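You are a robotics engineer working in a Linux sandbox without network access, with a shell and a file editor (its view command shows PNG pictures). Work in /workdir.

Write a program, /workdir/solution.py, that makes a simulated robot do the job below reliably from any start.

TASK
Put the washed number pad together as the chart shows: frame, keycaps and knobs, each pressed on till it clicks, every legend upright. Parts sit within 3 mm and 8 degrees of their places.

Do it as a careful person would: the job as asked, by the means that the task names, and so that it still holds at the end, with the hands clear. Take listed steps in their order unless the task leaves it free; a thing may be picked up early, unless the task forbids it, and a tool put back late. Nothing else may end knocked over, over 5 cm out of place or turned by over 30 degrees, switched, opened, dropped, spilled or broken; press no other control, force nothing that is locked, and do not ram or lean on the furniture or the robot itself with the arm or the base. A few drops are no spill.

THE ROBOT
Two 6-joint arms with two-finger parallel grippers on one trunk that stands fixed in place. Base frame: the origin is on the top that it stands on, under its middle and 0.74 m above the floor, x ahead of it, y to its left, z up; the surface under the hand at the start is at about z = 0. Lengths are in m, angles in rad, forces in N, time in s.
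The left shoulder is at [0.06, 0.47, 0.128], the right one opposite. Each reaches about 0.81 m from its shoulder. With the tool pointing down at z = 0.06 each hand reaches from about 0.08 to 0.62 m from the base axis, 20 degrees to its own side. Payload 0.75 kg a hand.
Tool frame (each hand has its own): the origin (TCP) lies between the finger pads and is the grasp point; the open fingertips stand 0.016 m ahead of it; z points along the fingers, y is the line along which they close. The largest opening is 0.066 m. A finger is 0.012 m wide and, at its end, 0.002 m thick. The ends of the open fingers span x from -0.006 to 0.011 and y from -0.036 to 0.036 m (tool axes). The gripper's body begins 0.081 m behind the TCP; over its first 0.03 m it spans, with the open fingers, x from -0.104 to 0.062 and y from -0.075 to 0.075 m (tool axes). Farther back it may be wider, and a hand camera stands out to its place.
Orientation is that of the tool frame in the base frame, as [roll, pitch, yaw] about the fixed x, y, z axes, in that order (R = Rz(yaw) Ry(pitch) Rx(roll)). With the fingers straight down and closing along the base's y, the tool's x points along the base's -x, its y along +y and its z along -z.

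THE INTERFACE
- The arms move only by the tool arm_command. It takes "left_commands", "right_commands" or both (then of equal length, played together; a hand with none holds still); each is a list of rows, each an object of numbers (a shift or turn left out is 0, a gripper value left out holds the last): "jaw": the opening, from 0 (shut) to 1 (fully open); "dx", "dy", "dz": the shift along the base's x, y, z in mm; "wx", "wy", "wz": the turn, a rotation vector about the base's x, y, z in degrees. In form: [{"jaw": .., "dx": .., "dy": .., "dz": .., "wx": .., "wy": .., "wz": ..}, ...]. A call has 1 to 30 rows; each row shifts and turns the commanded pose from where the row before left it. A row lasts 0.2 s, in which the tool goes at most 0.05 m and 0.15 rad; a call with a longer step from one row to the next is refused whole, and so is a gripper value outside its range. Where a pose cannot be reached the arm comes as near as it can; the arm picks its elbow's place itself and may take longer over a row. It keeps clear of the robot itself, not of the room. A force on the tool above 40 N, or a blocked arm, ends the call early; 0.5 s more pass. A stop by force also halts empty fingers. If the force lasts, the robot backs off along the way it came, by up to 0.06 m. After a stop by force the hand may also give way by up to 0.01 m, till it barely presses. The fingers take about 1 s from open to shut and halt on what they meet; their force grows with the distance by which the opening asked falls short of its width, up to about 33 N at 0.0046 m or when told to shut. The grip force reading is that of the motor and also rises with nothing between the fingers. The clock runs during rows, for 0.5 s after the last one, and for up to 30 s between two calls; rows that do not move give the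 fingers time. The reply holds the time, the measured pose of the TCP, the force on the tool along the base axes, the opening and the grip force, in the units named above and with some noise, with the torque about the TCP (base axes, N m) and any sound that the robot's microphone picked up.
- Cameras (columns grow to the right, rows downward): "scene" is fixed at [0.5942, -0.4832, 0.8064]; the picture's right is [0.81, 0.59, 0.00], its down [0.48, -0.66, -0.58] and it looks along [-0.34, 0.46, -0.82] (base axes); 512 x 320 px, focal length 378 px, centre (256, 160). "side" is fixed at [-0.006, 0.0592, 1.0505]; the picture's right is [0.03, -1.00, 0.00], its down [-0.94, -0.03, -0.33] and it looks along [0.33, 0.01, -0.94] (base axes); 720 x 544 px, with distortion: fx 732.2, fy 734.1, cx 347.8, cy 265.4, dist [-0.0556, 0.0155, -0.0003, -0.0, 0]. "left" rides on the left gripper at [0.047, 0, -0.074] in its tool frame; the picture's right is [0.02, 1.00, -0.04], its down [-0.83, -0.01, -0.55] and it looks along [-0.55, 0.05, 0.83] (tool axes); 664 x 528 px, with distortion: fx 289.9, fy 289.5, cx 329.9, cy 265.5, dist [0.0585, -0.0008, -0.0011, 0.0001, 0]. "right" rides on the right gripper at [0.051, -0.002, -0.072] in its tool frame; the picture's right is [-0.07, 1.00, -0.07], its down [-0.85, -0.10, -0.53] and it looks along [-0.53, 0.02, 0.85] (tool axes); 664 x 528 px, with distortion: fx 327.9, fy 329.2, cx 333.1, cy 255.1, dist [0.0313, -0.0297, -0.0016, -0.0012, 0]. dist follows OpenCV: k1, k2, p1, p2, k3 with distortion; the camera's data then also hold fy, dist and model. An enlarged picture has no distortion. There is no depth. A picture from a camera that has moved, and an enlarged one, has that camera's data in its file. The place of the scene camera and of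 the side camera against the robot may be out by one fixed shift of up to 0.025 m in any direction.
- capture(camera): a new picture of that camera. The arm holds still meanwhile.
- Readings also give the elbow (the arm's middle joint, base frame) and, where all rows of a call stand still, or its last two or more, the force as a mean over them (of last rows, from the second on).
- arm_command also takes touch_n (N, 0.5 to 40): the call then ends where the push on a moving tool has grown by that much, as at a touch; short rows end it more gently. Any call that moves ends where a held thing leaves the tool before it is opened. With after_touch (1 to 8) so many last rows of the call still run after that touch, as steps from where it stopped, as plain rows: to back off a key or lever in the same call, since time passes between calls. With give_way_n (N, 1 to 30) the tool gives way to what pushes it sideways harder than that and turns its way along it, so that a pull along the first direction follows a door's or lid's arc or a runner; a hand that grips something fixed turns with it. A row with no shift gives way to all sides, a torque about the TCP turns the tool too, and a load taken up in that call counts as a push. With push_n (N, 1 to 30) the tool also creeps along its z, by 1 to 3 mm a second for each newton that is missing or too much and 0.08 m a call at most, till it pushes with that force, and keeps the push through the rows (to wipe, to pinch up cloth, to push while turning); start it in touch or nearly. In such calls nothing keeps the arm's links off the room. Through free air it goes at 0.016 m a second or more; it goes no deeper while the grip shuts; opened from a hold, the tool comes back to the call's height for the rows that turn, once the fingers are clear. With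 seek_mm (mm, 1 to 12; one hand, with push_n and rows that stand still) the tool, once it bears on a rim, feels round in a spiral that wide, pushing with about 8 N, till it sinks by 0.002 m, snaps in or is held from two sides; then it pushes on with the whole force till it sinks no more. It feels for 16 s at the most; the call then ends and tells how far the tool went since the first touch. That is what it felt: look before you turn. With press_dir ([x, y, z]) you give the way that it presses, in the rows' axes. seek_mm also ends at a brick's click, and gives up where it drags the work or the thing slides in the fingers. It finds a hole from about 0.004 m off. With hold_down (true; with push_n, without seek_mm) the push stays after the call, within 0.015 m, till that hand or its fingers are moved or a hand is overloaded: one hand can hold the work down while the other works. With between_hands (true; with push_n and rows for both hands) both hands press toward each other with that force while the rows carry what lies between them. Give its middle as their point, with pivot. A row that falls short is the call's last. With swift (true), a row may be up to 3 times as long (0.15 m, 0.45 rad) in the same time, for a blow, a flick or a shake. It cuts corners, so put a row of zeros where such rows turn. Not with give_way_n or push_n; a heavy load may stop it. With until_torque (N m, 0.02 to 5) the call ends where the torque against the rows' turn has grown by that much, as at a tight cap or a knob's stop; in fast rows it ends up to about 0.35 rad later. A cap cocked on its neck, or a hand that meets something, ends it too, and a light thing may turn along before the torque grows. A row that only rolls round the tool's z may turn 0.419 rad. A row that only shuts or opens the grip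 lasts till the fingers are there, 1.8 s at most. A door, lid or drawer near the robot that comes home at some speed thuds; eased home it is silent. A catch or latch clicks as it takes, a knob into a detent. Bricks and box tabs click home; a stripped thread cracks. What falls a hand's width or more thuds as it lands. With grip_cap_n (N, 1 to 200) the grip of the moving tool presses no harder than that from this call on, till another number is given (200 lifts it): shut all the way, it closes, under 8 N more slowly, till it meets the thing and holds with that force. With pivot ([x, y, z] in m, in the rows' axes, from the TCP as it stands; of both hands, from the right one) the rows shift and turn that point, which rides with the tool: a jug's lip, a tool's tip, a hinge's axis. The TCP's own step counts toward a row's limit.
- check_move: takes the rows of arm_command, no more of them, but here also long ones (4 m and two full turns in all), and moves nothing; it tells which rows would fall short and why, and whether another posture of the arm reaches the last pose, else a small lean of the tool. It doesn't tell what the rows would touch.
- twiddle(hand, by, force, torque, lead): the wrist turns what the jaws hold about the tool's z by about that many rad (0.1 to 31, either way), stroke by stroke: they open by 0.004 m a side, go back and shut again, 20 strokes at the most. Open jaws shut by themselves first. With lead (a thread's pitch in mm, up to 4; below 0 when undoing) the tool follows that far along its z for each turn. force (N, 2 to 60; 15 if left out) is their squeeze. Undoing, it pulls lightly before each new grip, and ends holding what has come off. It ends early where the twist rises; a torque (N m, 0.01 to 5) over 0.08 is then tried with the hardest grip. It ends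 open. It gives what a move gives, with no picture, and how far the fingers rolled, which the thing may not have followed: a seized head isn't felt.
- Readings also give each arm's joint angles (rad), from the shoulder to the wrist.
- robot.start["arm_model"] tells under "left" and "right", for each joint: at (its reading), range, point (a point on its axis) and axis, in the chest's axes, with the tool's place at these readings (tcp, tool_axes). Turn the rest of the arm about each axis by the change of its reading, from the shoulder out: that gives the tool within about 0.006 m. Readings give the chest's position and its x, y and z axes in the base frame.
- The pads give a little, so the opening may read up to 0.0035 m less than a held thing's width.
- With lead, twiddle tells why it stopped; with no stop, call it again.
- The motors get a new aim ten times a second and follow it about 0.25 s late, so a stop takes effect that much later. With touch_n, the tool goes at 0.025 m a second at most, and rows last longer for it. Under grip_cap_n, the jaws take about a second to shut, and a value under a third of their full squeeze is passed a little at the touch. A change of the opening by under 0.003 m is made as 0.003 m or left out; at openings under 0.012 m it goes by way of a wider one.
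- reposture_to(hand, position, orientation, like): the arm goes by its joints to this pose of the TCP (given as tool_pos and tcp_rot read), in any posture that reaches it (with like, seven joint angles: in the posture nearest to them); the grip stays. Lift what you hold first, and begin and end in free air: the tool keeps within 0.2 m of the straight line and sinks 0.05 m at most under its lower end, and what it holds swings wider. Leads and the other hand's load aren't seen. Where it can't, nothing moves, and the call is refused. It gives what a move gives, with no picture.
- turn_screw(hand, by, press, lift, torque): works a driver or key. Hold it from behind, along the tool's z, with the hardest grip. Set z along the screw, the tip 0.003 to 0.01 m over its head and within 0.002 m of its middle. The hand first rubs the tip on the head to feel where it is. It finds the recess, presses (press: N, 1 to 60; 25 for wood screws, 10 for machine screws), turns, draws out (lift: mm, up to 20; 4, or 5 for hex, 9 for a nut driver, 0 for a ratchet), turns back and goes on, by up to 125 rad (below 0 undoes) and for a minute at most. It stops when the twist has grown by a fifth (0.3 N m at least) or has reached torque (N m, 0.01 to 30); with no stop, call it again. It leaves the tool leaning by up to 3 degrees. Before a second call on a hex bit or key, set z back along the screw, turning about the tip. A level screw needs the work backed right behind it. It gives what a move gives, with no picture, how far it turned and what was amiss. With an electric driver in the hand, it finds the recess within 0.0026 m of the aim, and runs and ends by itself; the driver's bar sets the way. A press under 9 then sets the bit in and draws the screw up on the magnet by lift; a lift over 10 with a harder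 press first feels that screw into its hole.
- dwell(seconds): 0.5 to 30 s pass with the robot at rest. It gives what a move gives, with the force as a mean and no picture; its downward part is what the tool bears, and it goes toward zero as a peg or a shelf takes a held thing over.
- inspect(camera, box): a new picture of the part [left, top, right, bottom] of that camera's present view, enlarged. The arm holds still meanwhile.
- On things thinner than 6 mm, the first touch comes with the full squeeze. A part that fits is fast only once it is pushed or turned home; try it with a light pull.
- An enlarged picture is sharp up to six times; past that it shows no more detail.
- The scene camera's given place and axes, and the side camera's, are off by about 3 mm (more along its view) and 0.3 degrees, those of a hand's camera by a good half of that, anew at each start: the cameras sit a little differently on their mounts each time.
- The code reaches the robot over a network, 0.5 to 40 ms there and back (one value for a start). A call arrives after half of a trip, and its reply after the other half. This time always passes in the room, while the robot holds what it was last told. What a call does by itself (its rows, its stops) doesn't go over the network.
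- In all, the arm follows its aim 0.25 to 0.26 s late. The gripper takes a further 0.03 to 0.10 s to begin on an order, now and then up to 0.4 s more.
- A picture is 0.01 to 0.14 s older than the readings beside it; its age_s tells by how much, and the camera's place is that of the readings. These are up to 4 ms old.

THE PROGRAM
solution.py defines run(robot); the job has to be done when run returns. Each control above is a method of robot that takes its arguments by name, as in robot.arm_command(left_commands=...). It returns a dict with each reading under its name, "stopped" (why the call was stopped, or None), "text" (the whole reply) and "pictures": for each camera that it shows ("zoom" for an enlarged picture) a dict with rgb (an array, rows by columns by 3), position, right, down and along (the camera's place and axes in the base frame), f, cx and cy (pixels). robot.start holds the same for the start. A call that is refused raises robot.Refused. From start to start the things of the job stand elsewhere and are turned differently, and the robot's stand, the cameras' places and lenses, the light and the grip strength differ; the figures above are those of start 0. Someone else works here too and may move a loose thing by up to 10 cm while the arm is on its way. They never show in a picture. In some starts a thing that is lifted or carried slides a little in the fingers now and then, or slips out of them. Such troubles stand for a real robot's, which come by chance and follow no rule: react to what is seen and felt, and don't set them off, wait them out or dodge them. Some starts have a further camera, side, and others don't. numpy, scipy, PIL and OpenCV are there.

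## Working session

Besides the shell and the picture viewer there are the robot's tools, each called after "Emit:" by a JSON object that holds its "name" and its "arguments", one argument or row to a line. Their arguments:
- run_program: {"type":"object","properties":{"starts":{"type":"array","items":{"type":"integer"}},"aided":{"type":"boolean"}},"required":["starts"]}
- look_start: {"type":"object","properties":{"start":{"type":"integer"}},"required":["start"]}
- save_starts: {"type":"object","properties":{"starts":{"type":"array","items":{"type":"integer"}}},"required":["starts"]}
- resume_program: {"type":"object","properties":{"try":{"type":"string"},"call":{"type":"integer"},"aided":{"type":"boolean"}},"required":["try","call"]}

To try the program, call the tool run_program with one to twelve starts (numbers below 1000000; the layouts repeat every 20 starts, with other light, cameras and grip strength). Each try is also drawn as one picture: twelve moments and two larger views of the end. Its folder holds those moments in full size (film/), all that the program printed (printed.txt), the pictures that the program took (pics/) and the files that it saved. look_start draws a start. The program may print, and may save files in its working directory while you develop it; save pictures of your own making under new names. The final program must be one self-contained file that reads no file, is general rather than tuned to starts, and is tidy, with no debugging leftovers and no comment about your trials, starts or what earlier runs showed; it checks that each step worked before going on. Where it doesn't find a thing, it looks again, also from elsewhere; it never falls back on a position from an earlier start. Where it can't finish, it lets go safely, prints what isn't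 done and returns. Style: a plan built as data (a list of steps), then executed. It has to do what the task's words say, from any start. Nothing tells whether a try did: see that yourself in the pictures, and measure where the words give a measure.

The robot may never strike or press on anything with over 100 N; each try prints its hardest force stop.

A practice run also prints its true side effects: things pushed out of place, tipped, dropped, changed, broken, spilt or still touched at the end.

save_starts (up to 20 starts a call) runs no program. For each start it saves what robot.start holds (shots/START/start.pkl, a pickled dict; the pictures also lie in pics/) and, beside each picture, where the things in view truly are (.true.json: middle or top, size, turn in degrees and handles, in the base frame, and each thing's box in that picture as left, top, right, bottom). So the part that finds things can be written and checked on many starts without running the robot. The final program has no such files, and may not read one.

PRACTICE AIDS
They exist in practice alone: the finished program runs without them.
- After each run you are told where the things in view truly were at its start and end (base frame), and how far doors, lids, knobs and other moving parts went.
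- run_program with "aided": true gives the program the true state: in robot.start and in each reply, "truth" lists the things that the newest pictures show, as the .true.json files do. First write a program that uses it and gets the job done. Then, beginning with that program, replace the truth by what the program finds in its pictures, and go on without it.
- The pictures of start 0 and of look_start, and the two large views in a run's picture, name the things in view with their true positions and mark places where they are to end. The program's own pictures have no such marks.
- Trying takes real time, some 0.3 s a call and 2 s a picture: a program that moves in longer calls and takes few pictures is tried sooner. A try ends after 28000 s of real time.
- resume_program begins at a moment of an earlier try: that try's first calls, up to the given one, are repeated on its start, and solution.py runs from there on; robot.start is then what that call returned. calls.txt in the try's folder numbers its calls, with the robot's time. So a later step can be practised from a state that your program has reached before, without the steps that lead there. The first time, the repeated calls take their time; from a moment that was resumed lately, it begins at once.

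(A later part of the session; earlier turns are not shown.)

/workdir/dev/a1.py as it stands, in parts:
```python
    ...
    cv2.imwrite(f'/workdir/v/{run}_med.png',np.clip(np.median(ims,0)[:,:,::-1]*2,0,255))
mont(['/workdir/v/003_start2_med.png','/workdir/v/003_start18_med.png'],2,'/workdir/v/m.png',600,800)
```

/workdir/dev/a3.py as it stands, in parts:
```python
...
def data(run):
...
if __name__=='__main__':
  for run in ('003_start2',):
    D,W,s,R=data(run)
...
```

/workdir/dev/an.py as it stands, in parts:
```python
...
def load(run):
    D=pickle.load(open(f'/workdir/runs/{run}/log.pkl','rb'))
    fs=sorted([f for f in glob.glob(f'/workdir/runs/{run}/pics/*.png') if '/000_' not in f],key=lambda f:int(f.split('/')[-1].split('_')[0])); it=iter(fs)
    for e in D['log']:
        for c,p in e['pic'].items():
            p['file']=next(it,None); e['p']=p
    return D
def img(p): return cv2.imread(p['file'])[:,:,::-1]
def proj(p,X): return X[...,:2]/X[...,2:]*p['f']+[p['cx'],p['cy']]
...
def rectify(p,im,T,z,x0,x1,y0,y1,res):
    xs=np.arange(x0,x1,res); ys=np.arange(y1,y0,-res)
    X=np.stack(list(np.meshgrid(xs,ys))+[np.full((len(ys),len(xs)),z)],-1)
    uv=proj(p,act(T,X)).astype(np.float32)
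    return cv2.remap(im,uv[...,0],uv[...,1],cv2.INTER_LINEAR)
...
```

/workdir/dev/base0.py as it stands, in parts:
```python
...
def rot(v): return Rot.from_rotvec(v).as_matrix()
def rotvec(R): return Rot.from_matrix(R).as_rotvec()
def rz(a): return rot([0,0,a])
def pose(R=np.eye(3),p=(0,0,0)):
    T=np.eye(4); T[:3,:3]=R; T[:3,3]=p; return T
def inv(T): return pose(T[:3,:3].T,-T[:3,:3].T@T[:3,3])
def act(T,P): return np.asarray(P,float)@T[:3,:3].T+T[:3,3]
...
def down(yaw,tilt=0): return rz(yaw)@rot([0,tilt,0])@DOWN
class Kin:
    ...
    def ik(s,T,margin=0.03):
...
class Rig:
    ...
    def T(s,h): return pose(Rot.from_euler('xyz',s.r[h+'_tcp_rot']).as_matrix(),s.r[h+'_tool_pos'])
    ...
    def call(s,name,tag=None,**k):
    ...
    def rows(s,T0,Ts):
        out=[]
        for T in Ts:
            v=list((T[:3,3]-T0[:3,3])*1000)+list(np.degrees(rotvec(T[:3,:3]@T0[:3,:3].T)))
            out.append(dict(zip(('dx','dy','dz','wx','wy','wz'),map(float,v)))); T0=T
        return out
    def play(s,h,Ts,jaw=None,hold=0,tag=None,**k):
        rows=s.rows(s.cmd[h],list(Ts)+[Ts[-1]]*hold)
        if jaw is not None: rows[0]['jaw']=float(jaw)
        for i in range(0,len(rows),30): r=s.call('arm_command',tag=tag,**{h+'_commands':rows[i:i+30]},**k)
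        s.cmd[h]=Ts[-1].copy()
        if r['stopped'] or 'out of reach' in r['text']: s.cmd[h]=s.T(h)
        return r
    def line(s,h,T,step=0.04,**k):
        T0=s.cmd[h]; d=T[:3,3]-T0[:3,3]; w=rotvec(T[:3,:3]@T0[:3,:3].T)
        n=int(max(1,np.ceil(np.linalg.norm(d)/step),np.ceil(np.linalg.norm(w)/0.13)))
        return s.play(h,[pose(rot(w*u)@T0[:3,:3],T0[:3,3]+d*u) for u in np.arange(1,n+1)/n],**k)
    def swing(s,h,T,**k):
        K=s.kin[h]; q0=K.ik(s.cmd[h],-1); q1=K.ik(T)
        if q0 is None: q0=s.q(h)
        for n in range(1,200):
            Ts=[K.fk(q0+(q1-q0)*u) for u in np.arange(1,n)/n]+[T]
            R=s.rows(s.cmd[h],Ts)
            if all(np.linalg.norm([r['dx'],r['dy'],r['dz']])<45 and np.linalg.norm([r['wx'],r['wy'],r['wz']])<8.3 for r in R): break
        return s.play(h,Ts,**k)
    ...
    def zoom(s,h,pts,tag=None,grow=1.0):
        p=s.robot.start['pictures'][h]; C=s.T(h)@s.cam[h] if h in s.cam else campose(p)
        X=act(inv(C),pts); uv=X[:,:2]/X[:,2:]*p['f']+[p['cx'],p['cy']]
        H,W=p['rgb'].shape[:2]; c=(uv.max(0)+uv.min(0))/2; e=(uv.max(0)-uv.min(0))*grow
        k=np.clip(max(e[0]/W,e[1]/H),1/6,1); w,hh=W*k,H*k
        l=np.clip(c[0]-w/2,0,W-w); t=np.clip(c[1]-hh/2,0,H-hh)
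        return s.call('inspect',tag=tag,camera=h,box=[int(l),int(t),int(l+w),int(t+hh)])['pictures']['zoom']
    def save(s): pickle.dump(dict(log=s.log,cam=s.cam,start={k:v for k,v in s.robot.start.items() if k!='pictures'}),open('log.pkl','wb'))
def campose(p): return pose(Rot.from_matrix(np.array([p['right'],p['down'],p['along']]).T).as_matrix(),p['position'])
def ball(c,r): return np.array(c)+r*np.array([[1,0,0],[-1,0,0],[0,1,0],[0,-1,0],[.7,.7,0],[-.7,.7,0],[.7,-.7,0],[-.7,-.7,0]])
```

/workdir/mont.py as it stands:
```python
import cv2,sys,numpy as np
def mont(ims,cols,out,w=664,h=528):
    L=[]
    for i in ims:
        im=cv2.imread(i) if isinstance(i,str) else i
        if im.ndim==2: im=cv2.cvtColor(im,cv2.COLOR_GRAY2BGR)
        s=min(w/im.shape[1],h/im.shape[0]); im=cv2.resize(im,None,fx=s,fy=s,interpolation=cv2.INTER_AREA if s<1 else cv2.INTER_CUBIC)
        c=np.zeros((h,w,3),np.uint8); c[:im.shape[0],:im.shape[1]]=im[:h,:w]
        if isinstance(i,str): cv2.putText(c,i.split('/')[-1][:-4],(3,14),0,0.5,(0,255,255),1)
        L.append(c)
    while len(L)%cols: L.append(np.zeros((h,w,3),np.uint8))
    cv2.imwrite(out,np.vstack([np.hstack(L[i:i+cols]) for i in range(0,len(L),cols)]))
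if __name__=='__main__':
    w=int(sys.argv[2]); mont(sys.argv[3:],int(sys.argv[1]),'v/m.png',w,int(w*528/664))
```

```bash
cd /workdir; cat > dev/e3.py <<'EOF'
def run(robot):
    g=Rig(robot); h='right'; K=g.kin[h]
    p=K.shoulder+[0.48,0,0]; p[2]=0.06
    g.swing(h,pose(down(0),p+[0,0,.06])); g.line(h,pose(down(0),p)); T0=g.cmd[h].copy()
    def seq(name,d,w,n,rows=1,**k):
        out=[]
        for i in range(n):
            C=g.cmd[h]; Ts=[pose(rot(np.radians(w)*u)@C[:3,:3],C[:3,3]+np.array(d)*0.001*u) for u in np.arange(1,rows+1)/rows]
            g.play(h,Ts,**k); T=g.T(h); out.append(np.r_[(T-T0)[:3,3]*1000,np.degrees(rotvec(T[:3,:3]@T0[:3,:3].T))])
        print(name,d,w,rows,k)
        for a,v in zip('xyzRPY',np.array(out).T): print('  ',a,' '.join('%.1f'%u if a in 'xyz' else '%.2f'%u for u in v))
    seq('pre',[0,5,0],[0,0,0],1)
    seq('y',[0,.2,0],[0,0,0],25)
    seq('y',[0,.2,0],[0,0,0],25,rows=4)
    seq('y',[0,.001,0],[0,0,0],8,rows=4)
    seq('y',[0,1,0],[0,0,0],15)
    seq('y',[0,1,0],[0,0,0],15,rows=5)
    seq('y',[0,3,0],[0,0,0],10)
    seq('y',[0,.2,0],[0,0,0],20,touch_n=30)
    seq('pre',[5,0,0],[0,0,0],1)
    seq('x',[.2,0,0],[0,0,0],25)
    seq('x',[1,0,0],[0,0,0],15)
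    seq('z',[0,0,-.5],[0,0,0],25)
    seq('yaw',[0,0,0],[0,0,.1],25)
    seq('roll',[0,0,0],[.1,0,0],25)
    seq('z',[0,0,2],[0,0,0],25)
    seq('z',[0,0,-2],[0,0,0],25)
EOF
cat dev/base0.py dev/e3.py > solution.py
```

```text
(no output)
```

Emit:
{"name": "run_program", "arguments": {
  "starts": [0]
}}

```text
start 0: the program ran to its end; ended at 236 s after 287 calls; force stops 0; side effects: none; picture: runs/005_start0/film.png
truly, at the start (base frame, m): number pad middle [0.43, 0.009, 0.019], turned -7.0 degrees; top frame middle [0.482, 0.345, 0.004], turned -153.0 degrees; num lock keycap middle [0.47, -0.195, 0.006], turned -10.0 degrees; divide keycap middle [0.313, 0.26, 0.006], turned 16.0 degrees; times keycap middle [0.332, -0.15, 0.006], turned -154.0 degrees; minus keycap middle [0.211, -0.18, 0.006], turned 72.0 degrees; seven keycap middle [0.422, -0.269, 0.006], turned -101.0 degrees; eight keycap middle [0.274, -0.046, 0.006], turned 155.0 degrees; nine keycap middle [0.323, 0.206, 0.006], turned 76.0 degrees; plus keycap middle [0.432, -0.133, 0.006], turned -164.0 degrees; four keycap middle [0.135, 0.372, 0.006], turned -36.0 degrees; five keycap middle [0.426, -0.311, 0.006], turned 9.0 degrees; six keycap middle [0.099, -0.069, 0.006], turned 157.0 degrees; one keycap middle [0.16, -0.241, 0.006], turned -111.0 degrees; two keycap middle [0.273, 0.105, 0.006], turned -130.0 degrees; three keycap middle [0.316, 0.139, 0.006], turned 134.0 degrees
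truly, at the end (base frame, m): number pad middle [0.43, 0.009, 0.019], turned -7.0 degrees; top frame middle [0.482, 0.345, 0.004], turned -153.0 degrees; num lock keycap middle [0.47, -0.195, 0.006], turned -10.0 degrees; divide keycap middle [0.313, 0.26, 0.006], turned 16.0 degrees; times keycap middle [0.332, -0.15, 0.006], turned -154.0 degrees; minus keycap middle [0.211, -0.18, 0.006], turned 72.0 degrees; seven keycap middle [0.422, -0.269, 0.006], turned -101.0 degrees; eight keycap middle [0.274, -0.046, 0.006], turned 155.0 degrees; nine keycap middle [0.323, 0.206, 0.006], turned 76.0 degrees; plus keycap middle [0.432, -0.133, 0.006], turned -164.0 degrees; four keycap middle [0.135, 0.372, 0.006], turned -36.0 degrees; five keycap middle [0.426, -0.311, 0.006], turned 9.0 degrees; six keycap middle [0.099, -0.069, 0.006], turned 157.0 degrees; one keycap middle [0.16, -0.241, 0.006], turned -111.0 degrees; two keycap middle [0.273, 0.105, 0.006], turned -130.0 degrees; three keycap middle [0.316, 0.139, 0.006], turned 134.0 degrees
 1.41 1.41 1.41 1.93 1.93 1.93 1.93 2.38 2.38 2.38
roll [0, 0, 0] [0.1, 0, 0] 1 {}
   x 21.3 21.3 21.3 21.5 21.3 21.2 21.3 21.5 21.5 21.5 21.5 21.6 22.6 22.6 22.6 22.6 22.6 22.6 22.7 22.7 22.1 22.1 22.1 21.8 21.6
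   y 73.9 73.9 73.9 73.9 74.7 74.7 74.7 75.2 75.2 75.2 75.2 75.2 75.4 75.4 75.4 75.4 75.4 75.4 74.9 75.0 74.0 73.9 73.8 73.8 73.7
   z -11.7 -11.7 -11.7 -11.7 -11.8 -11.8 -11.8 -11.8 -11.8 -11.8 -11.8 -11.8 -12.0 -12.0 -12.0 -12.0 -12.0 -12.0 -12.0 -12.0 -12.4 -12.4 -12.3 -12.3 -12.3
   R 0.83 0.83 0.83 0.77 1.06 1.06 1.06 1.69 1.69 1.69 1.69 1.69 2.21 2.33 2.33 2.33 2.33 2.33 2.61 2.61 2.61 2.61 2.89 2.89 2.89
   P 0.30 0.30 0.30 0.30 0.37 0.37 0.37 0.32 0.32 0.32 0.32 0.32 0.05 0.05 0.05 0.05 0.05 0.05 0.17 0.17 0.17 0.17 0.30 0.30 0.35
   Y 2.50 2.50 2.50 2.38 2.49 2.49 2.49 2.49 2.49 2.49 2.49 2.49 2.50 2.50 2.50 2.50 2.50 2.50 2.61 2.61 2.61 2.61 2.61 2.61 2.60
z [0, 0, 2] [0, 0, 0] 1 {}
   x 21.8 21.7 21.8 21.0 20.7 19.5 19.1 19.2 19.3 18.9 18.6 19.3 19.9 18.9 19.7 19.4 20.2 20.1 18.9 19.7 19.4 19.5 19.5 19.3 19.0
   y 73.9 74.2 74.3 74.1 73.6 73.5 73.5 73.5 73.2 73.2 73.0 72.8 72.9 72.7 72.9 72.9 73.0 73.2 73.1 73.0 73.1 73.1 73.0 73.0 73.3
   z -11.1 -10.9 -10.9 -11.1 -11.0 -10.9 -10.5 -8.8 -7.4 -7.3 -6.9 -4.6 -2.9 -2.7 -0.1 -0.1 2.5 3.8 5.8 8.2 9.4 11.8 13.4 15.6 18.0
   R 2.89 3.00 3.00 3.00 2.99 2.93 2.87 2.87 2.86 2.86 2.86 2.86 2.86 2.85 2.85 2.85 2.85 2.85 2.84 2.85 2.84 2.84 2.84 2.96 2.96
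   P 0.58 0.58 0.58 0.76 0.87 1.15 1.27 1.44 1.56 1.73 1.73 1.73 1.79 2.07 2.07 2.19 2.19 2.07 2.25 2.19 2.25 2.25 2.25 2.31 2.31
   Y 2.60 2.60 2.60 2.71 2.59 2.53 2.58 2.58 2.57 2.57 2.57 2.57 2.68 2.68 2.68 2.67 2.67 2.68 2.73 2.73 2.73 2.73 2.73 2.72 2.72
z [0, 0, -2] [0, 0, 0] 1 {}
   x 19.0 19.1 20.9 21.8 22.7 23.0 22.9 22.9 22.9 22.8 22.3 22.5 22.4 23.2 22.6 23.0 23.6 23.4 22.9 22.4 23.3 24.0 24.1 23.9 23.9
   y 73.3 73.3 73.1 73.5 73.5 73.4 73.4 73.3 73.5 73.4 73.5 73.4 73.7 73.6 73.6 73.7 73.8 73.7 73.7 73.7 73.7 73.8 74.0 73.8 73.8
   z 18.0 18.0 18.0 18.2 18.0 16.8 16.1 14.2 13.3 11.7 10.0 9.4 8.1 7.3 5.5 5.2 5.1 3.4 1.6 0.2 0.0 -1.9 -3.4 -5.6 -7.2
   R 2.96 2.96 2.97 2.98 2.98 2.99 2.99 2.93 3.00 3.00 3.00 3.11 3.06 3.18 3.18 3.18 3.19 3.19 3.19 3.19 3.19 3.19 3.19 3.19 3.19
   P 2.31 2.31 1.79 1.44 1.27 1.10 1.10 0.98 0.76 0.76 0.76 0.64 0.58 0.36 0.36 0.30 0.01 0.01 0.01 0.01 -0.33 -0.33 -0.33 -0.33 -0.33
   Y 2.72 2.72 2.68 2.63 2.64 2.70 2.70 2.59 2.59 2.59 2.59 2.60 2.48 2.49 2.49 2.49 2.50 2.50 2.50 2.50 2.51 2.51 2.51 2.51 2.51
```

```bash
cd /workdir; cat runs/005_start0/printed.txt | head -84
```

```text
pre [0, 5, 0] [0, 0, 0] 1 {}
   x -1.8
   y 3.9
   z 4.7
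   R 0.78
   P -0.23
   Y 0.21
y [0, 0.2, 0] [0, 0, 0] 1 {}
   x -1.8 -1.8 -1.8 -1.8 -1.8 -1.8 -1.8 -1.8 -1.8 -1.9 -1.9 -1.9 -1.9 -1.9 -1.9 -1.9 -2.0 -2.1 -2.1 -2.1 -2.1 -2.1 -2.1 -2.1 -2.1
   y 4.3 4.4 4.4 4.4 4.4 4.4 4.4 4.4 4.4 5.6 5.6 5.6 6.1 6.1 6.1 6.1 6.6 6.6 7.1 7.8 7.9 7.9 7.9 7.9 7.9
   z 4.6 4.6 4.6 4.6 4.6 4.6 3.6 3.6 3.6 3.4 3.4 3.4 3.4 3.4 3.4 3.4 3.2 2.8 2.8 3.0 3.0 3.0 3.0 3.0 3.0
   R 0.78 0.78 0.78 0.78 0.78 0.78 0.78 0.78 0.78 0.78 0.78 0.78 0.78 0.78 0.78 0.78 0.78 0.78 0.78 0.78 0.78 0.78 0.78 0.78 0.78
   P -0.23 -0.23 -0.23 -0.23 -0.23 -0.23 0.00 0.00 0.00 0.00 0.00 0.00 0.00 0.00 0.00 0.00 0.00 0.00 0.00 0.00 0.00 0.00 0.00 0.00 0.00
   Y 0.21 0.21 0.21 0.21 0.21 0.21 0.21 0.21 0.21 0.21 0.21 0.21 0.21 0.21 0.21 0.21 0.21 0.21 0.21 0.21 0.21 0.21 0.21 0.21 0.21
y [0, 0.2, 0] [0, 0, 0] 4 {}
   x -2.1 -2.1 -2.1 -2.1 -2.1 -2.1 -2.1 -2.1 -2.1 -2.1 -2.1 -2.1 -2.1 -2.1 -2.1 -2.1 -2.1 -2.1 -2.1 -2.1 -2.1 -2.1 -2.1 -2.1 -2.1
   y 7.9 7.9 7.9 7.9 7.9 7.9 7.9 7.9 7.9 7.9 7.9 7.9 7.9 7.9 7.9 7.9 7.9 7.9 7.9 7.9 7.9 7.9 7.9 7.9 7.9
   z 3.0 3.0 3.0 3.0 3.0 3.0 3.0 3.0 3.0 3.0 3.0 3.0 3.0 3.0 3.0 3.0 3.0 3.0 3.0 3.0 3.0 3.0 3.0 3.0 3.0
   R 0.78 0.78 0.78 0.78 0.78 0.78 0.78 0.78 0.78 0.78 0.78 0.78 0.78 0.78 0.78 0.78 0.78 0.78 0.78 0.78 0.78 0.78 0.78 0.78 0.78
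   P 0.00 0.00 0.00 0.00 0.00 0.00 0.00 0.00 0.00 0.00 0.00 0.00 0.00 0.00 0.00 0.00 0.00 0.00 0.00 0.00 0.00 0.00 0.00 0.00 0.00
   Y 0.21 0.21 0.21 0.21 0.21 0.21 0.21 0.21 0.21 0.21 0.21 0.21 0.21 0.21 0.21 0.21 0.21 0.21 0.21 0.21 0.21 0.21 0.21 0.21 0.21
y [0, 0.001, 0] [0, 0, 0] 4 {}
   x -2.1 -2.1 -2.1 -2.1 -2.1 -2.1 -2.1 -2.1
   y 7.9 7.9 7.9 7.9 7.9 7.9 7.9 7.9
   z 3.0 3.0 3.0 3.0 3.0 3.0 3.0 3.0
   R 0.78 0.78 0.78 0.78 0.78 0.78 0.78 0.78
   P 0.00 0.00 0.00 0.00 0.00 0.00 0.00 0.00
   Y 0.21 0.21 0.21 0.21 0.21 0.21 0.21 0.21
y [0, 1, 0] [0, 0, 0] 1 {}
   x -2.1 -2.3 -2.3 -2.2 -2.2 -2.4 -2.3 -2.0 -1.9 -1.9 -2.3 -2.1 -2.3 -2.3 -2.6
   y 8.3 9.9 11.0 11.8 12.6 13.8 15.2 15.8 17.1 17.5 18.0 19.5 21.0 22.0 22.9
   z 2.6 2.6 2.5 2.5 2.4 2.4 2.4 2.4 2.4 2.4 2.1 2.3 2.2 2.4 2.2
   R 0.78 0.78 0.78 0.78 0.78 0.78 0.78 0.78 0.78 0.78 0.78 0.78 0.78 0.78 0.78
   P 0.00 0.00 0.00 0.00 0.00 0.00 0.06 0.00 -0.11 -0.11 -0.11 -0.11 0.00 0.00 0.00
   Y 0.21 0.21 0.32 0.32 0.32 0.32 0.21 0.21 0.21 0.21 0.21 0.21 0.21 0.21 0.21
y [0, 1, 0] [0, 0, 0] 5 {}
   x -2.8 -2.5 -2.7 -2.8 -3.0 -3.0 -2.9 -2.8 -2.8 -3.2 -3.5 -3.4 -3.3 -3.8 -3.9
   y 24.2 25.1 25.8 27.0 28.2 28.4 29.7 30.7 31.0 32.3 33.3 34.9 35.6 36.8 38.4
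   z 2.4 2.2 2.5 2.4 2.1 2.1 2.1 2.3 2.3 0.7 1.0 0.8 0.9 0.8 0.9
   R 0.78 0.78 0.78 0.78 0.66 0.66 0.66 0.66 0.66 0.66 0.72 0.72 0.72 0.72 0.72
   P 0.06 0.06 0.06 0.06 0.12 0.12 0.12 0.12 0.12 0.17 0.29 0.29 0.29 0.29 0.29
   Y 0.21 0.21 0.32 0.32 0.21 0.21 0.21 0.21 0.21 0.20 0.20 0.20 0.20 0.20 0.20
y [0, 3, 0] [0, 0, 0] 1 {}
   x -4.0 -4.2 -4.6 -4.7 -4.7 -3.9 -3.4 -3.9 -2.7 -2.9
   y 41.2 43.2 46.4 49.3 51.8 55.1 58.8 61.8 64.4 66.8
   z 0.8 1.0 0.9 1.0 1.1 1.4 0.8 1.1 1.4 1.4
   R 0.72 0.72 0.72 0.72 0.72 0.72 0.72 0.72 0.72 0.72
   P 0.29 0.29 0.29 0.29 0.17 0.17 0.17 0.17 0.17 0.17
   Y 0.32 0.20 0.20 0.20 0.20 0.20 0.20 0.20 0.20 0.20
y [0, 0.2, 0] [0, 0, 0] 1 {'touch_n': 30}
   x -3.2 -3.3 -3.3 -2.7 -2.8 -2.8 -2.6 -2.6 -2.6 -2.9 -2.9 -2.9 -2.9 -3.0 -3.0 -3.0 -2.9 -2.9 -3.0 -3.0
   y 68.4 68.6 68.8 68.8 69.3 69.3 69.9 69.9 70.3 70.9 70.9 70.9 70.9 71.3 71.3 71.6 72.1 72.1 72.5 72.5
   z 1.3 1.3 1.3 1.5 1.8 1.8 1.5 1.5 1.5 1.6 1.6 1.6 1.6 1.5 1.5 1.8 1.7 1.7 1.7 1.7
   R 0.72 0.72 0.72 0.72 0.72 0.72 0.72 0.72 0.72 0.72 0.72 0.72 0.72 0.72 0.72 0.72 0.72 0.72 0.72 0.72
   P 0.17 0.17 0.17 0.17 0.17 0.17 0.17 0.17 0.17 0.17 0.17 0.17 0.17 0.17 0.17 0.17 0.17 0.17 0.17 0.17
   Y 0.20 0.20 0.20 0.20 0.20 0.20 0.20 0.20 0.20 0.20 0.20 0.20 0.20 0.20 0.20 0.20 0.20 0.20 0.20 0.20
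pre [5, 0, 0] [0, 0, 0] 1 {}
   x 1.0
   y 73.4
   z 2.3
   R 0.72
   P 0.17
   Y 0.20
x [0.2, 0, 0] [0, 0, 0] 1 {}
   x 1.6 1.6 1.6 1.6 1.6 1.6 1.9 2.4 2.4 2.4 3.1 3.1 3.1 3.1 3.8 3.8 4.4 4.4 4.4 4.4 4.9 4.9 4.9 5.4 5.4
   y 73.4 73.4 73.4 73.4 73.4 73.4 73.4 73.6 73.6 73.6 73.5 73.5 73.5 73.5 73.8 73.8 73.7 73.7 73.7 73.7 74.1 74.1 74.1 73.9 73.9
   z 1.8 1.8 1.8 1.8 1.8 1.8 1.3 1.8 1.8 1.8 1.8 1.8 1.8 1.8 1.9 1.9 1.1 1.1 1.1 1.1 1.1 1.1 1.1 0.1 0.1
   R 0.72 0.72 0.72 0.72 0.72 0.72 0.72 0.72 0.72 0.72 0.72 0.72 0.72 0.72 0.72 0.72 0.66 0.66 0.66 0.66 0.66 0.66 0.66 0.66 0.66
   P 0.17 0.17 0.17 0.17 0.17 0.17 0.17 0.12 0.12 0.12 0.23 0.23 0.23 0.23 0.23 0.23 0.29 0.29 0.29 0.29 0.17 0.17 0.17 0.29 0.29
   Y 0.20 0.20 0.20 0.20 0.20 0.20 0.20 0.21 0.21 0.21 0.20 0.20 0.20 0.20 0.20 0.20 0.20 0.20 0.20 0.20 0.20 0.20 0.20 0.20 0.20
x [1, 0, 0] [0, 0, 0] 1 {}
   x 6.7 8.0 8.9 9.9 10.6 12.5 13.2 13.8 13.9 15.2 16.7 16.8 17.9 19.2 20.4
   y 73.9 74.2 74.4 74.4 74.4 74.4 74.4 74.5 74.5 74.6 74.9 74.9 75.1 75.4 75.2
   z 0.3 0.2 1.5 1.5 1.9 2.2 1.2 0.9 0.8 0.6 0.4 0.4 1.3 1.1 0.0
   R 0.66 0.66 0.66 0.66 0.66 0.66 0.66 0.66 0.66 0.66 0.66 0.66 0.66 0.66 0.66
   P 0.17 0.17 0.17 0.17 0.17 0.17 0.17 0.17 0.17 0.17 0.17 0.17 0.17 0.17 0.29
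   Y 0.20 0.20 0.20 0.20 0.20 0.20 0.20 0.20 0.20 0.20 0.20 0.20 0.20 0.20 0.20
z [0, 0, -0.5] [0, 0, 0] 1 {}
   x 20.8 20.8 20.8 20.8 20.8 20.5 20.5 20.8 21.0 21.2 21.8 21.8 22.5 22.5 22.7 23.2 23.2 22.9 22.9 22.9 22.7 22.7 23.6 22.9 22.8
   y 74.8 74.8 74.8 74.7 74.7 74.9 74.9 74.9 74.9 75.0 74.9 74.9 75.0 75.0 75.1 75.2 75.2 75.0 75.1 75.1 74.5 74.5 74.5 74.5 74.4
   z -0.2 -0.2 -0.2 -0.6 -0.6 -1.2 -1.2 -1.5 -2.2 -2.4 -3.6 -3.6 -3.2 -3.2 -3.2 -3.7 -3.7 -4.7 -5.4 -5.4 -6.6 -7.1 -7.4 -8.5 -9.3
   R 0.66 0.66 0.66 0.66 0.66 0.66 0.66 0.66 0.66 0.66 0.66 0.66 0.78 0.78 0.78 0.84 0.84 0.84 0.84 0.84 0.84 0.84 0.84 0.84 0.84
   P 0.29 0.29 0.29 0.29 0.29 0.29 0.29 0.29 0.29 0.29 0.17 0.17 0.00 0.00 -0.06 -0.17 -0.17 -0.11 -0.11 -0.11 0.00 0.12 -0.17 -0.11 -0.11
   Y 0.20 0.20 0.20 0.20 0.20 0.20 0.20 0.20 0.20 0.20 0.20 0.20 0.21 0.21 0.21 0.21 0.21 0.21 0.21 0.21 0.21 0.21 0.21 0.21 0.21
```

```bash
cd /workdir/dev; cat > a4.py <<'EOF'
from a3 import *
D,W,s,R=data('003_start2'); print(s)
good=[(r['e']['p'],img(r['e']['p']),r['T']) for r in R if r['k']>10 and r['tag']=='pad']
def obj(name):
    t=[t for t in D['start']['truth'] if t['name'].startswith(name)][0]
    O=inv(W)@pose(rz(np.radians(t['yaw'])),t['centre']); O[:3,3]/=s; O[2,3]=0; return O
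def sweep(O,zs,e,res):
    L=[]
    use=[(p,im,T) for p,im,T in good if (lambda uv:(uv>0).all() and (uv<[664,420]).all())(proj(p,act(T@O,ball([0,0,0],e*.8))))]
    print(len(use))
    for z in zs:
        L.append(np.clip(np.median([rectify(p,im,T@O,z,-e,e,-e,e,res) for p,im,T in use],0)[:,:,::-1]*2,0,255).astype(np.uint8)); cv2.putText(L[-1],'%.4f'%z,(5,15),0,.5,(0,255,255))
    return L
L=sweep(obj('nine'),[-.001,0,.001,.002,.0105,.0115,.0125,.0135],0.0125,0.0001)
L+=sweep(obj('top')@pose(p=[.035,.05,0]),[0,.007,.0075,.008,.009],0.025,0.0002)
L+=sweep(pose(p=[-.022,.066,0]),[.037,.038,.039],0.0125,0.0001)
L+=sweep(pose(p=[-.0443,.076,0]),[.022,.023,.024,.025],0.0125,0.0001)
mont(L,5,'/workdir/v/m.png',375,375)
EOF
python3 a4.py
```

```text
side [-2.629  0.482  4.291] [0.031 0.133 0.027]
scene [0.478 4.353 9.076] [ 0.174  0.187 -0.125]
0.9471766848816029
42
10
65
51
```

View /workdir/v/m.png

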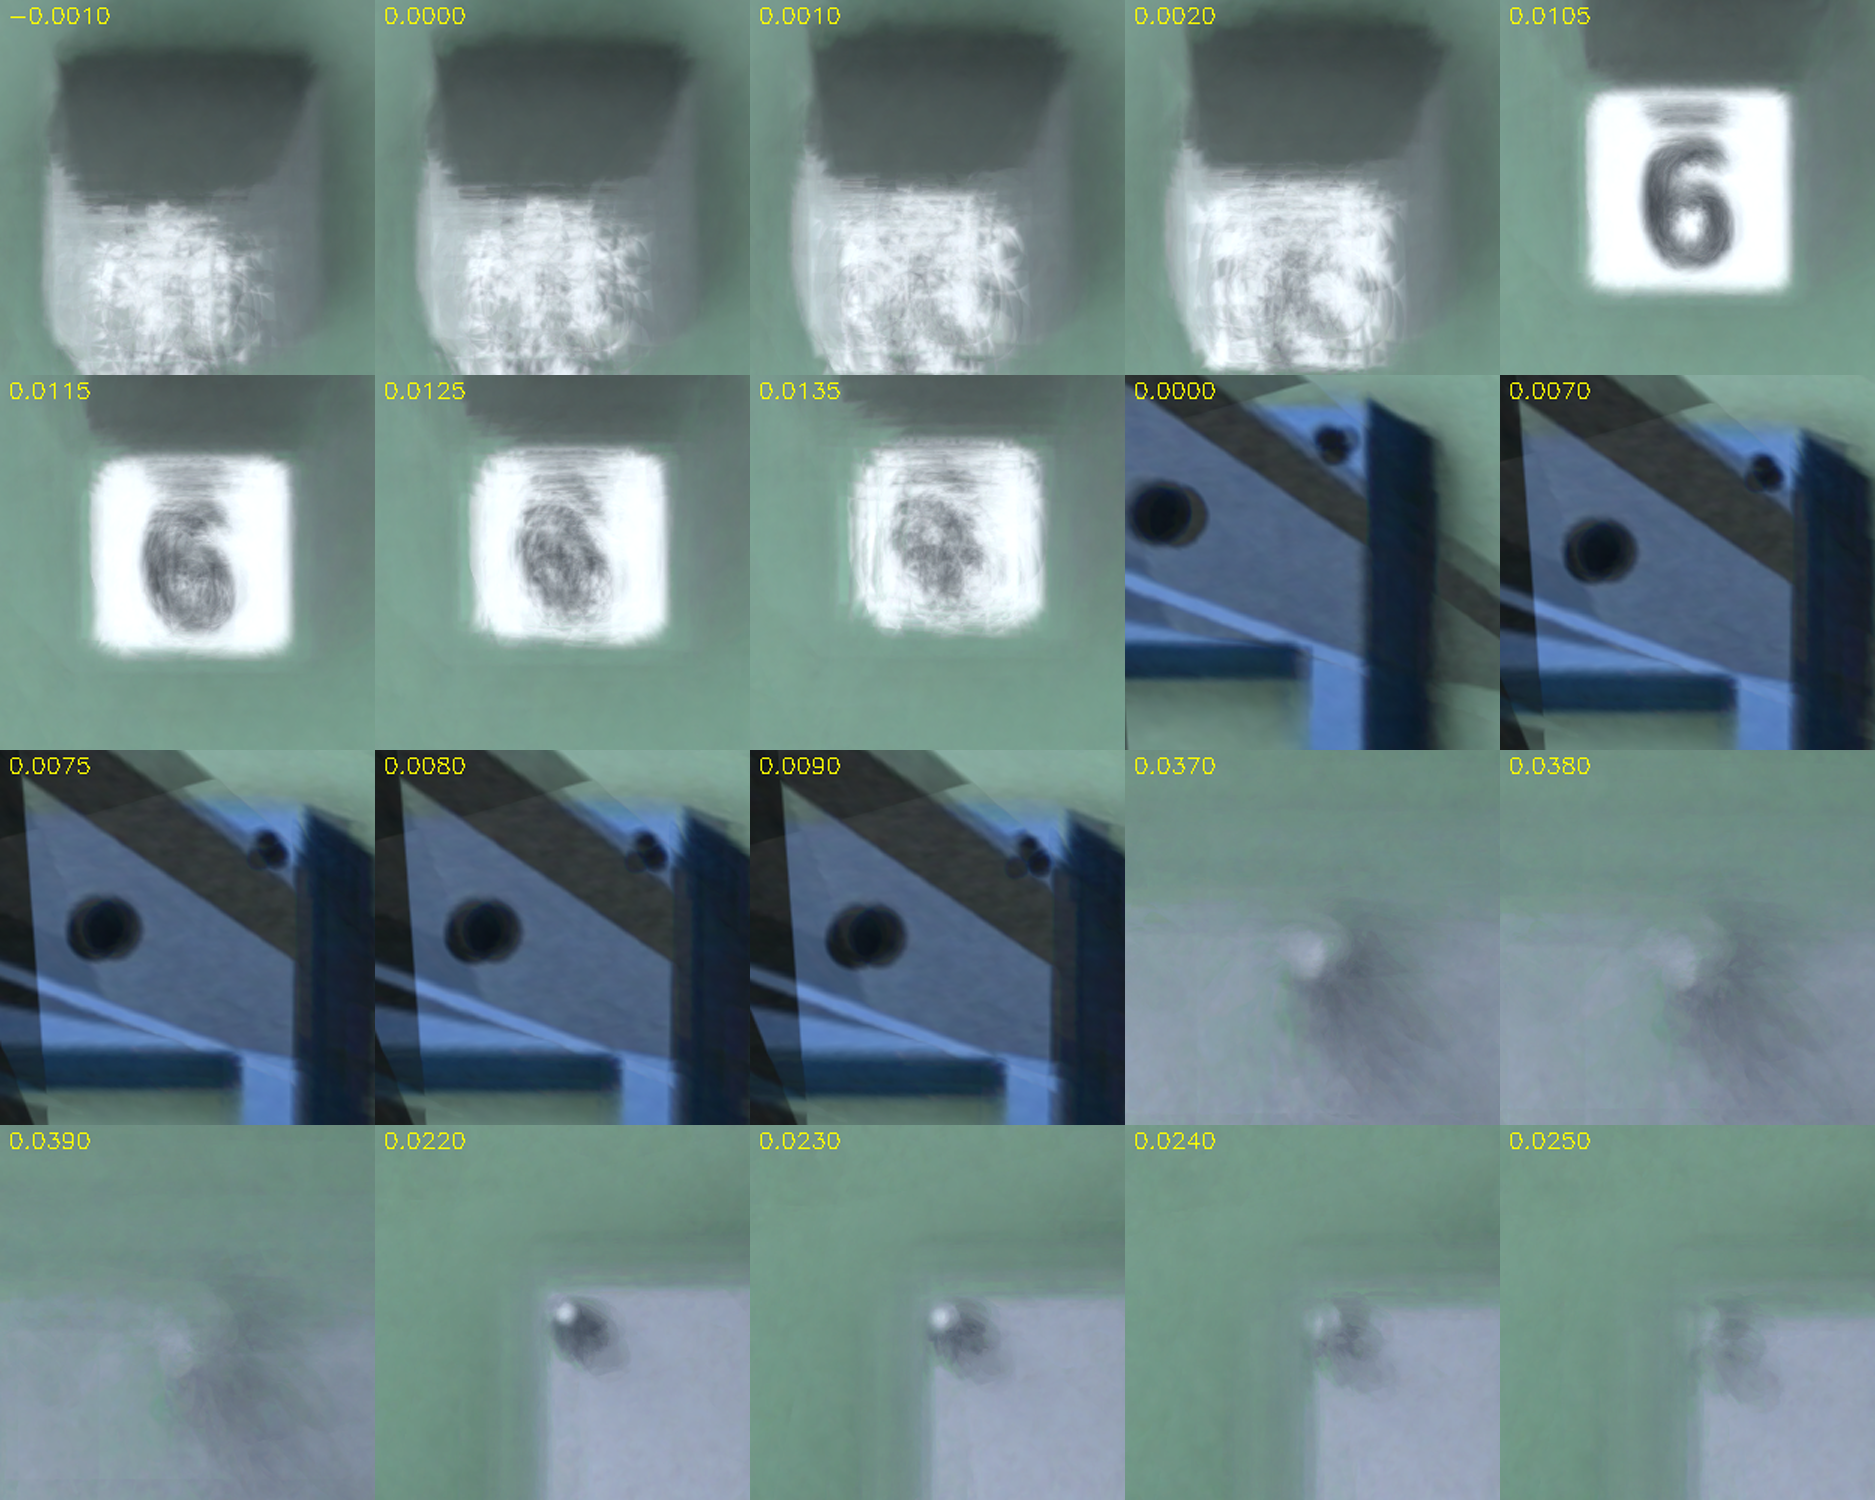

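```bash
cd /workdir/dev; python3 - <<'EOF'
from an import *
# corners: bottom-left, bottom-right, top-right, top-left read off the montage (640 px wide tiles)
C={12:([(313,580),(477,668),(540,526),(345,478)],(0,480)),11:([(1428,232),(1583,148),(1547,35),(1354,114)],(1280,0)),17:([(1468,1312),(1502,1172),(1396,1026),(1286,1083)],(1280,960)),1:([(787,243),(918,126),(861,14),(704,124)],(640,0))}
for s,(uv,o) in C.items():
    st=pickle.load(open(f'/workdir/shots/{s}/start.pkl','rb')); p=st['pictures']['side']; z=json.load(open(f'/workdir/shots/{s}/pics/000_side.true.json'))['things'][0]['foot_top_z'][0]
    uv=(np.array(uv,float)-o)*[720/640,544/480]; Km=np.array([[p['f'],0,p['cx']],[0,p['fy'],p['cy']],[0,0,1]])
    n=cv2.undistortPoints(uv[:,None],Km,p['dist'])[:,0]
    def f(x):
        w,h,a=x[3:]; P=np.array([[0,w/2,0],[0,-w/2,0],[h*np.cos(a),-w/2,h*np.sin(a)],[h*np.cos(a),w/2,h*np.sin(a)]])
        X=act(inv(campose(p))@pose(rz(x[2]),[x[0],x[1],z]),P); return ((X[:,:2]/X[:,2:]-n)*p['f']).ravel()
    r=least_squares(f,[.5,0,0,.4,.3,.9]); print(s,r.x,np.degrees(r.x[[2,5]]),abs(r.fun).max())
EOF
cat > e4.py <<'EOF'
def run(robot):
    g=Rig(robot); rng=np.random.default_rng(1)
    park={'left':pose(down(0),[0.3,0.47,0.25]),'right':pose(down(0),[0.3,-0.47,0.25])}
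    for h in park: g.swing(h,park[h])
    for h,s in (('left',1),('right',-1)):
        K=g.kin[h]
        for jaw in (0,0.25,1):
            g.play(h,[g.cmd[h]],jaw=jaw,hold=4)
            for y in ((0,) if jaw<1 else (-.033,.033)):
                g.zoom(h,act(g.T(h),ball([0,y,0.012],0.005)),tag='tips')
            g.call('inspect',tag='fingers',camera=h,box=[0,0,664,528])
        for x,y,z,yaw,tilt in ((0.03,0.22,.25,0,0),(0.17,0.22,.25,0,0),(0.31,0.22,.25,0,0),(0.38,0.22,.27,0,-0.3)):
            g.swing(h,pose(down(yaw,tilt),[x,y*s,z]),hold=2)
            g.call('inspect',tag='survey',camera=h,box=[0,0,664,528])
        for t in g.truth[2:]:
            c=np.array(t['centre'])
            if c[1]*s<0: continue
            for k in range(50):
                yaw=np.radians(t['yaw'])+rng.integers(4)*np.pi/2; tilt=rng.uniform(-.3,.1) if k>5 else 0
                T=pose(down(yaw,tilt),c+[0,0,0.055]); T1=pose(down(yaw,tilt),c+[0,0,0.09])
                if K.ik(T) is None or K.ik(T1) is None: continue
                r=robot.check_move(**{h+'_commands':g.rows(g.cmd[h],[T1,T])})
                if 'short' in r['text']: print(t['name'],round(np.degrees(yaw)),round(tilt,2),r['text'][:200]); continue
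                g.swing(h,T1); g.line(h,T,hold=2)
                g.zoom(h,ball(c,0.025),tag='cap '+t['name']); g.line(h,T1); break
        g.swing(h,park[h])
    g.swing('left',pose(down(-1.57),[0.25,0.07,0.12]),jaw=0.25)
    for yaw in (-1.57,0):
        g.swing('left',pose(down(yaw),[0.25,0.07,0.12]))
        g.swing('right',pose(down(1.57,-1.3),[0.25,-0.12,0.14]),hold=2)
        g.call('inspect',tag='other',camera='right',box=[0,0,664,528])
        g.zoom('right',ball([0.25,0.07,0.125],0.04),tag='other')
    g.save()
EOF
cd ..; cat dev/base0.py dev/e4.py > solution.py
```

```text
12 [ 0.494 -0.034 -0.165  0.435  0.29   0.656] [-9.437 37.582] 12.181739618408162
11 [ 0.505  0.079 -0.052  0.414  0.316  1.058] [-2.954 60.61 ] 4.467152768572027
17 [0.472 0.011 0.006 0.429 0.296 1.05 ] [ 0.361 60.156] 2.92185291567633
1 [ 0.557  0.03  -0.055  0.441  0.306  1.032] [-3.149 59.131] 0.9210642632766448
```

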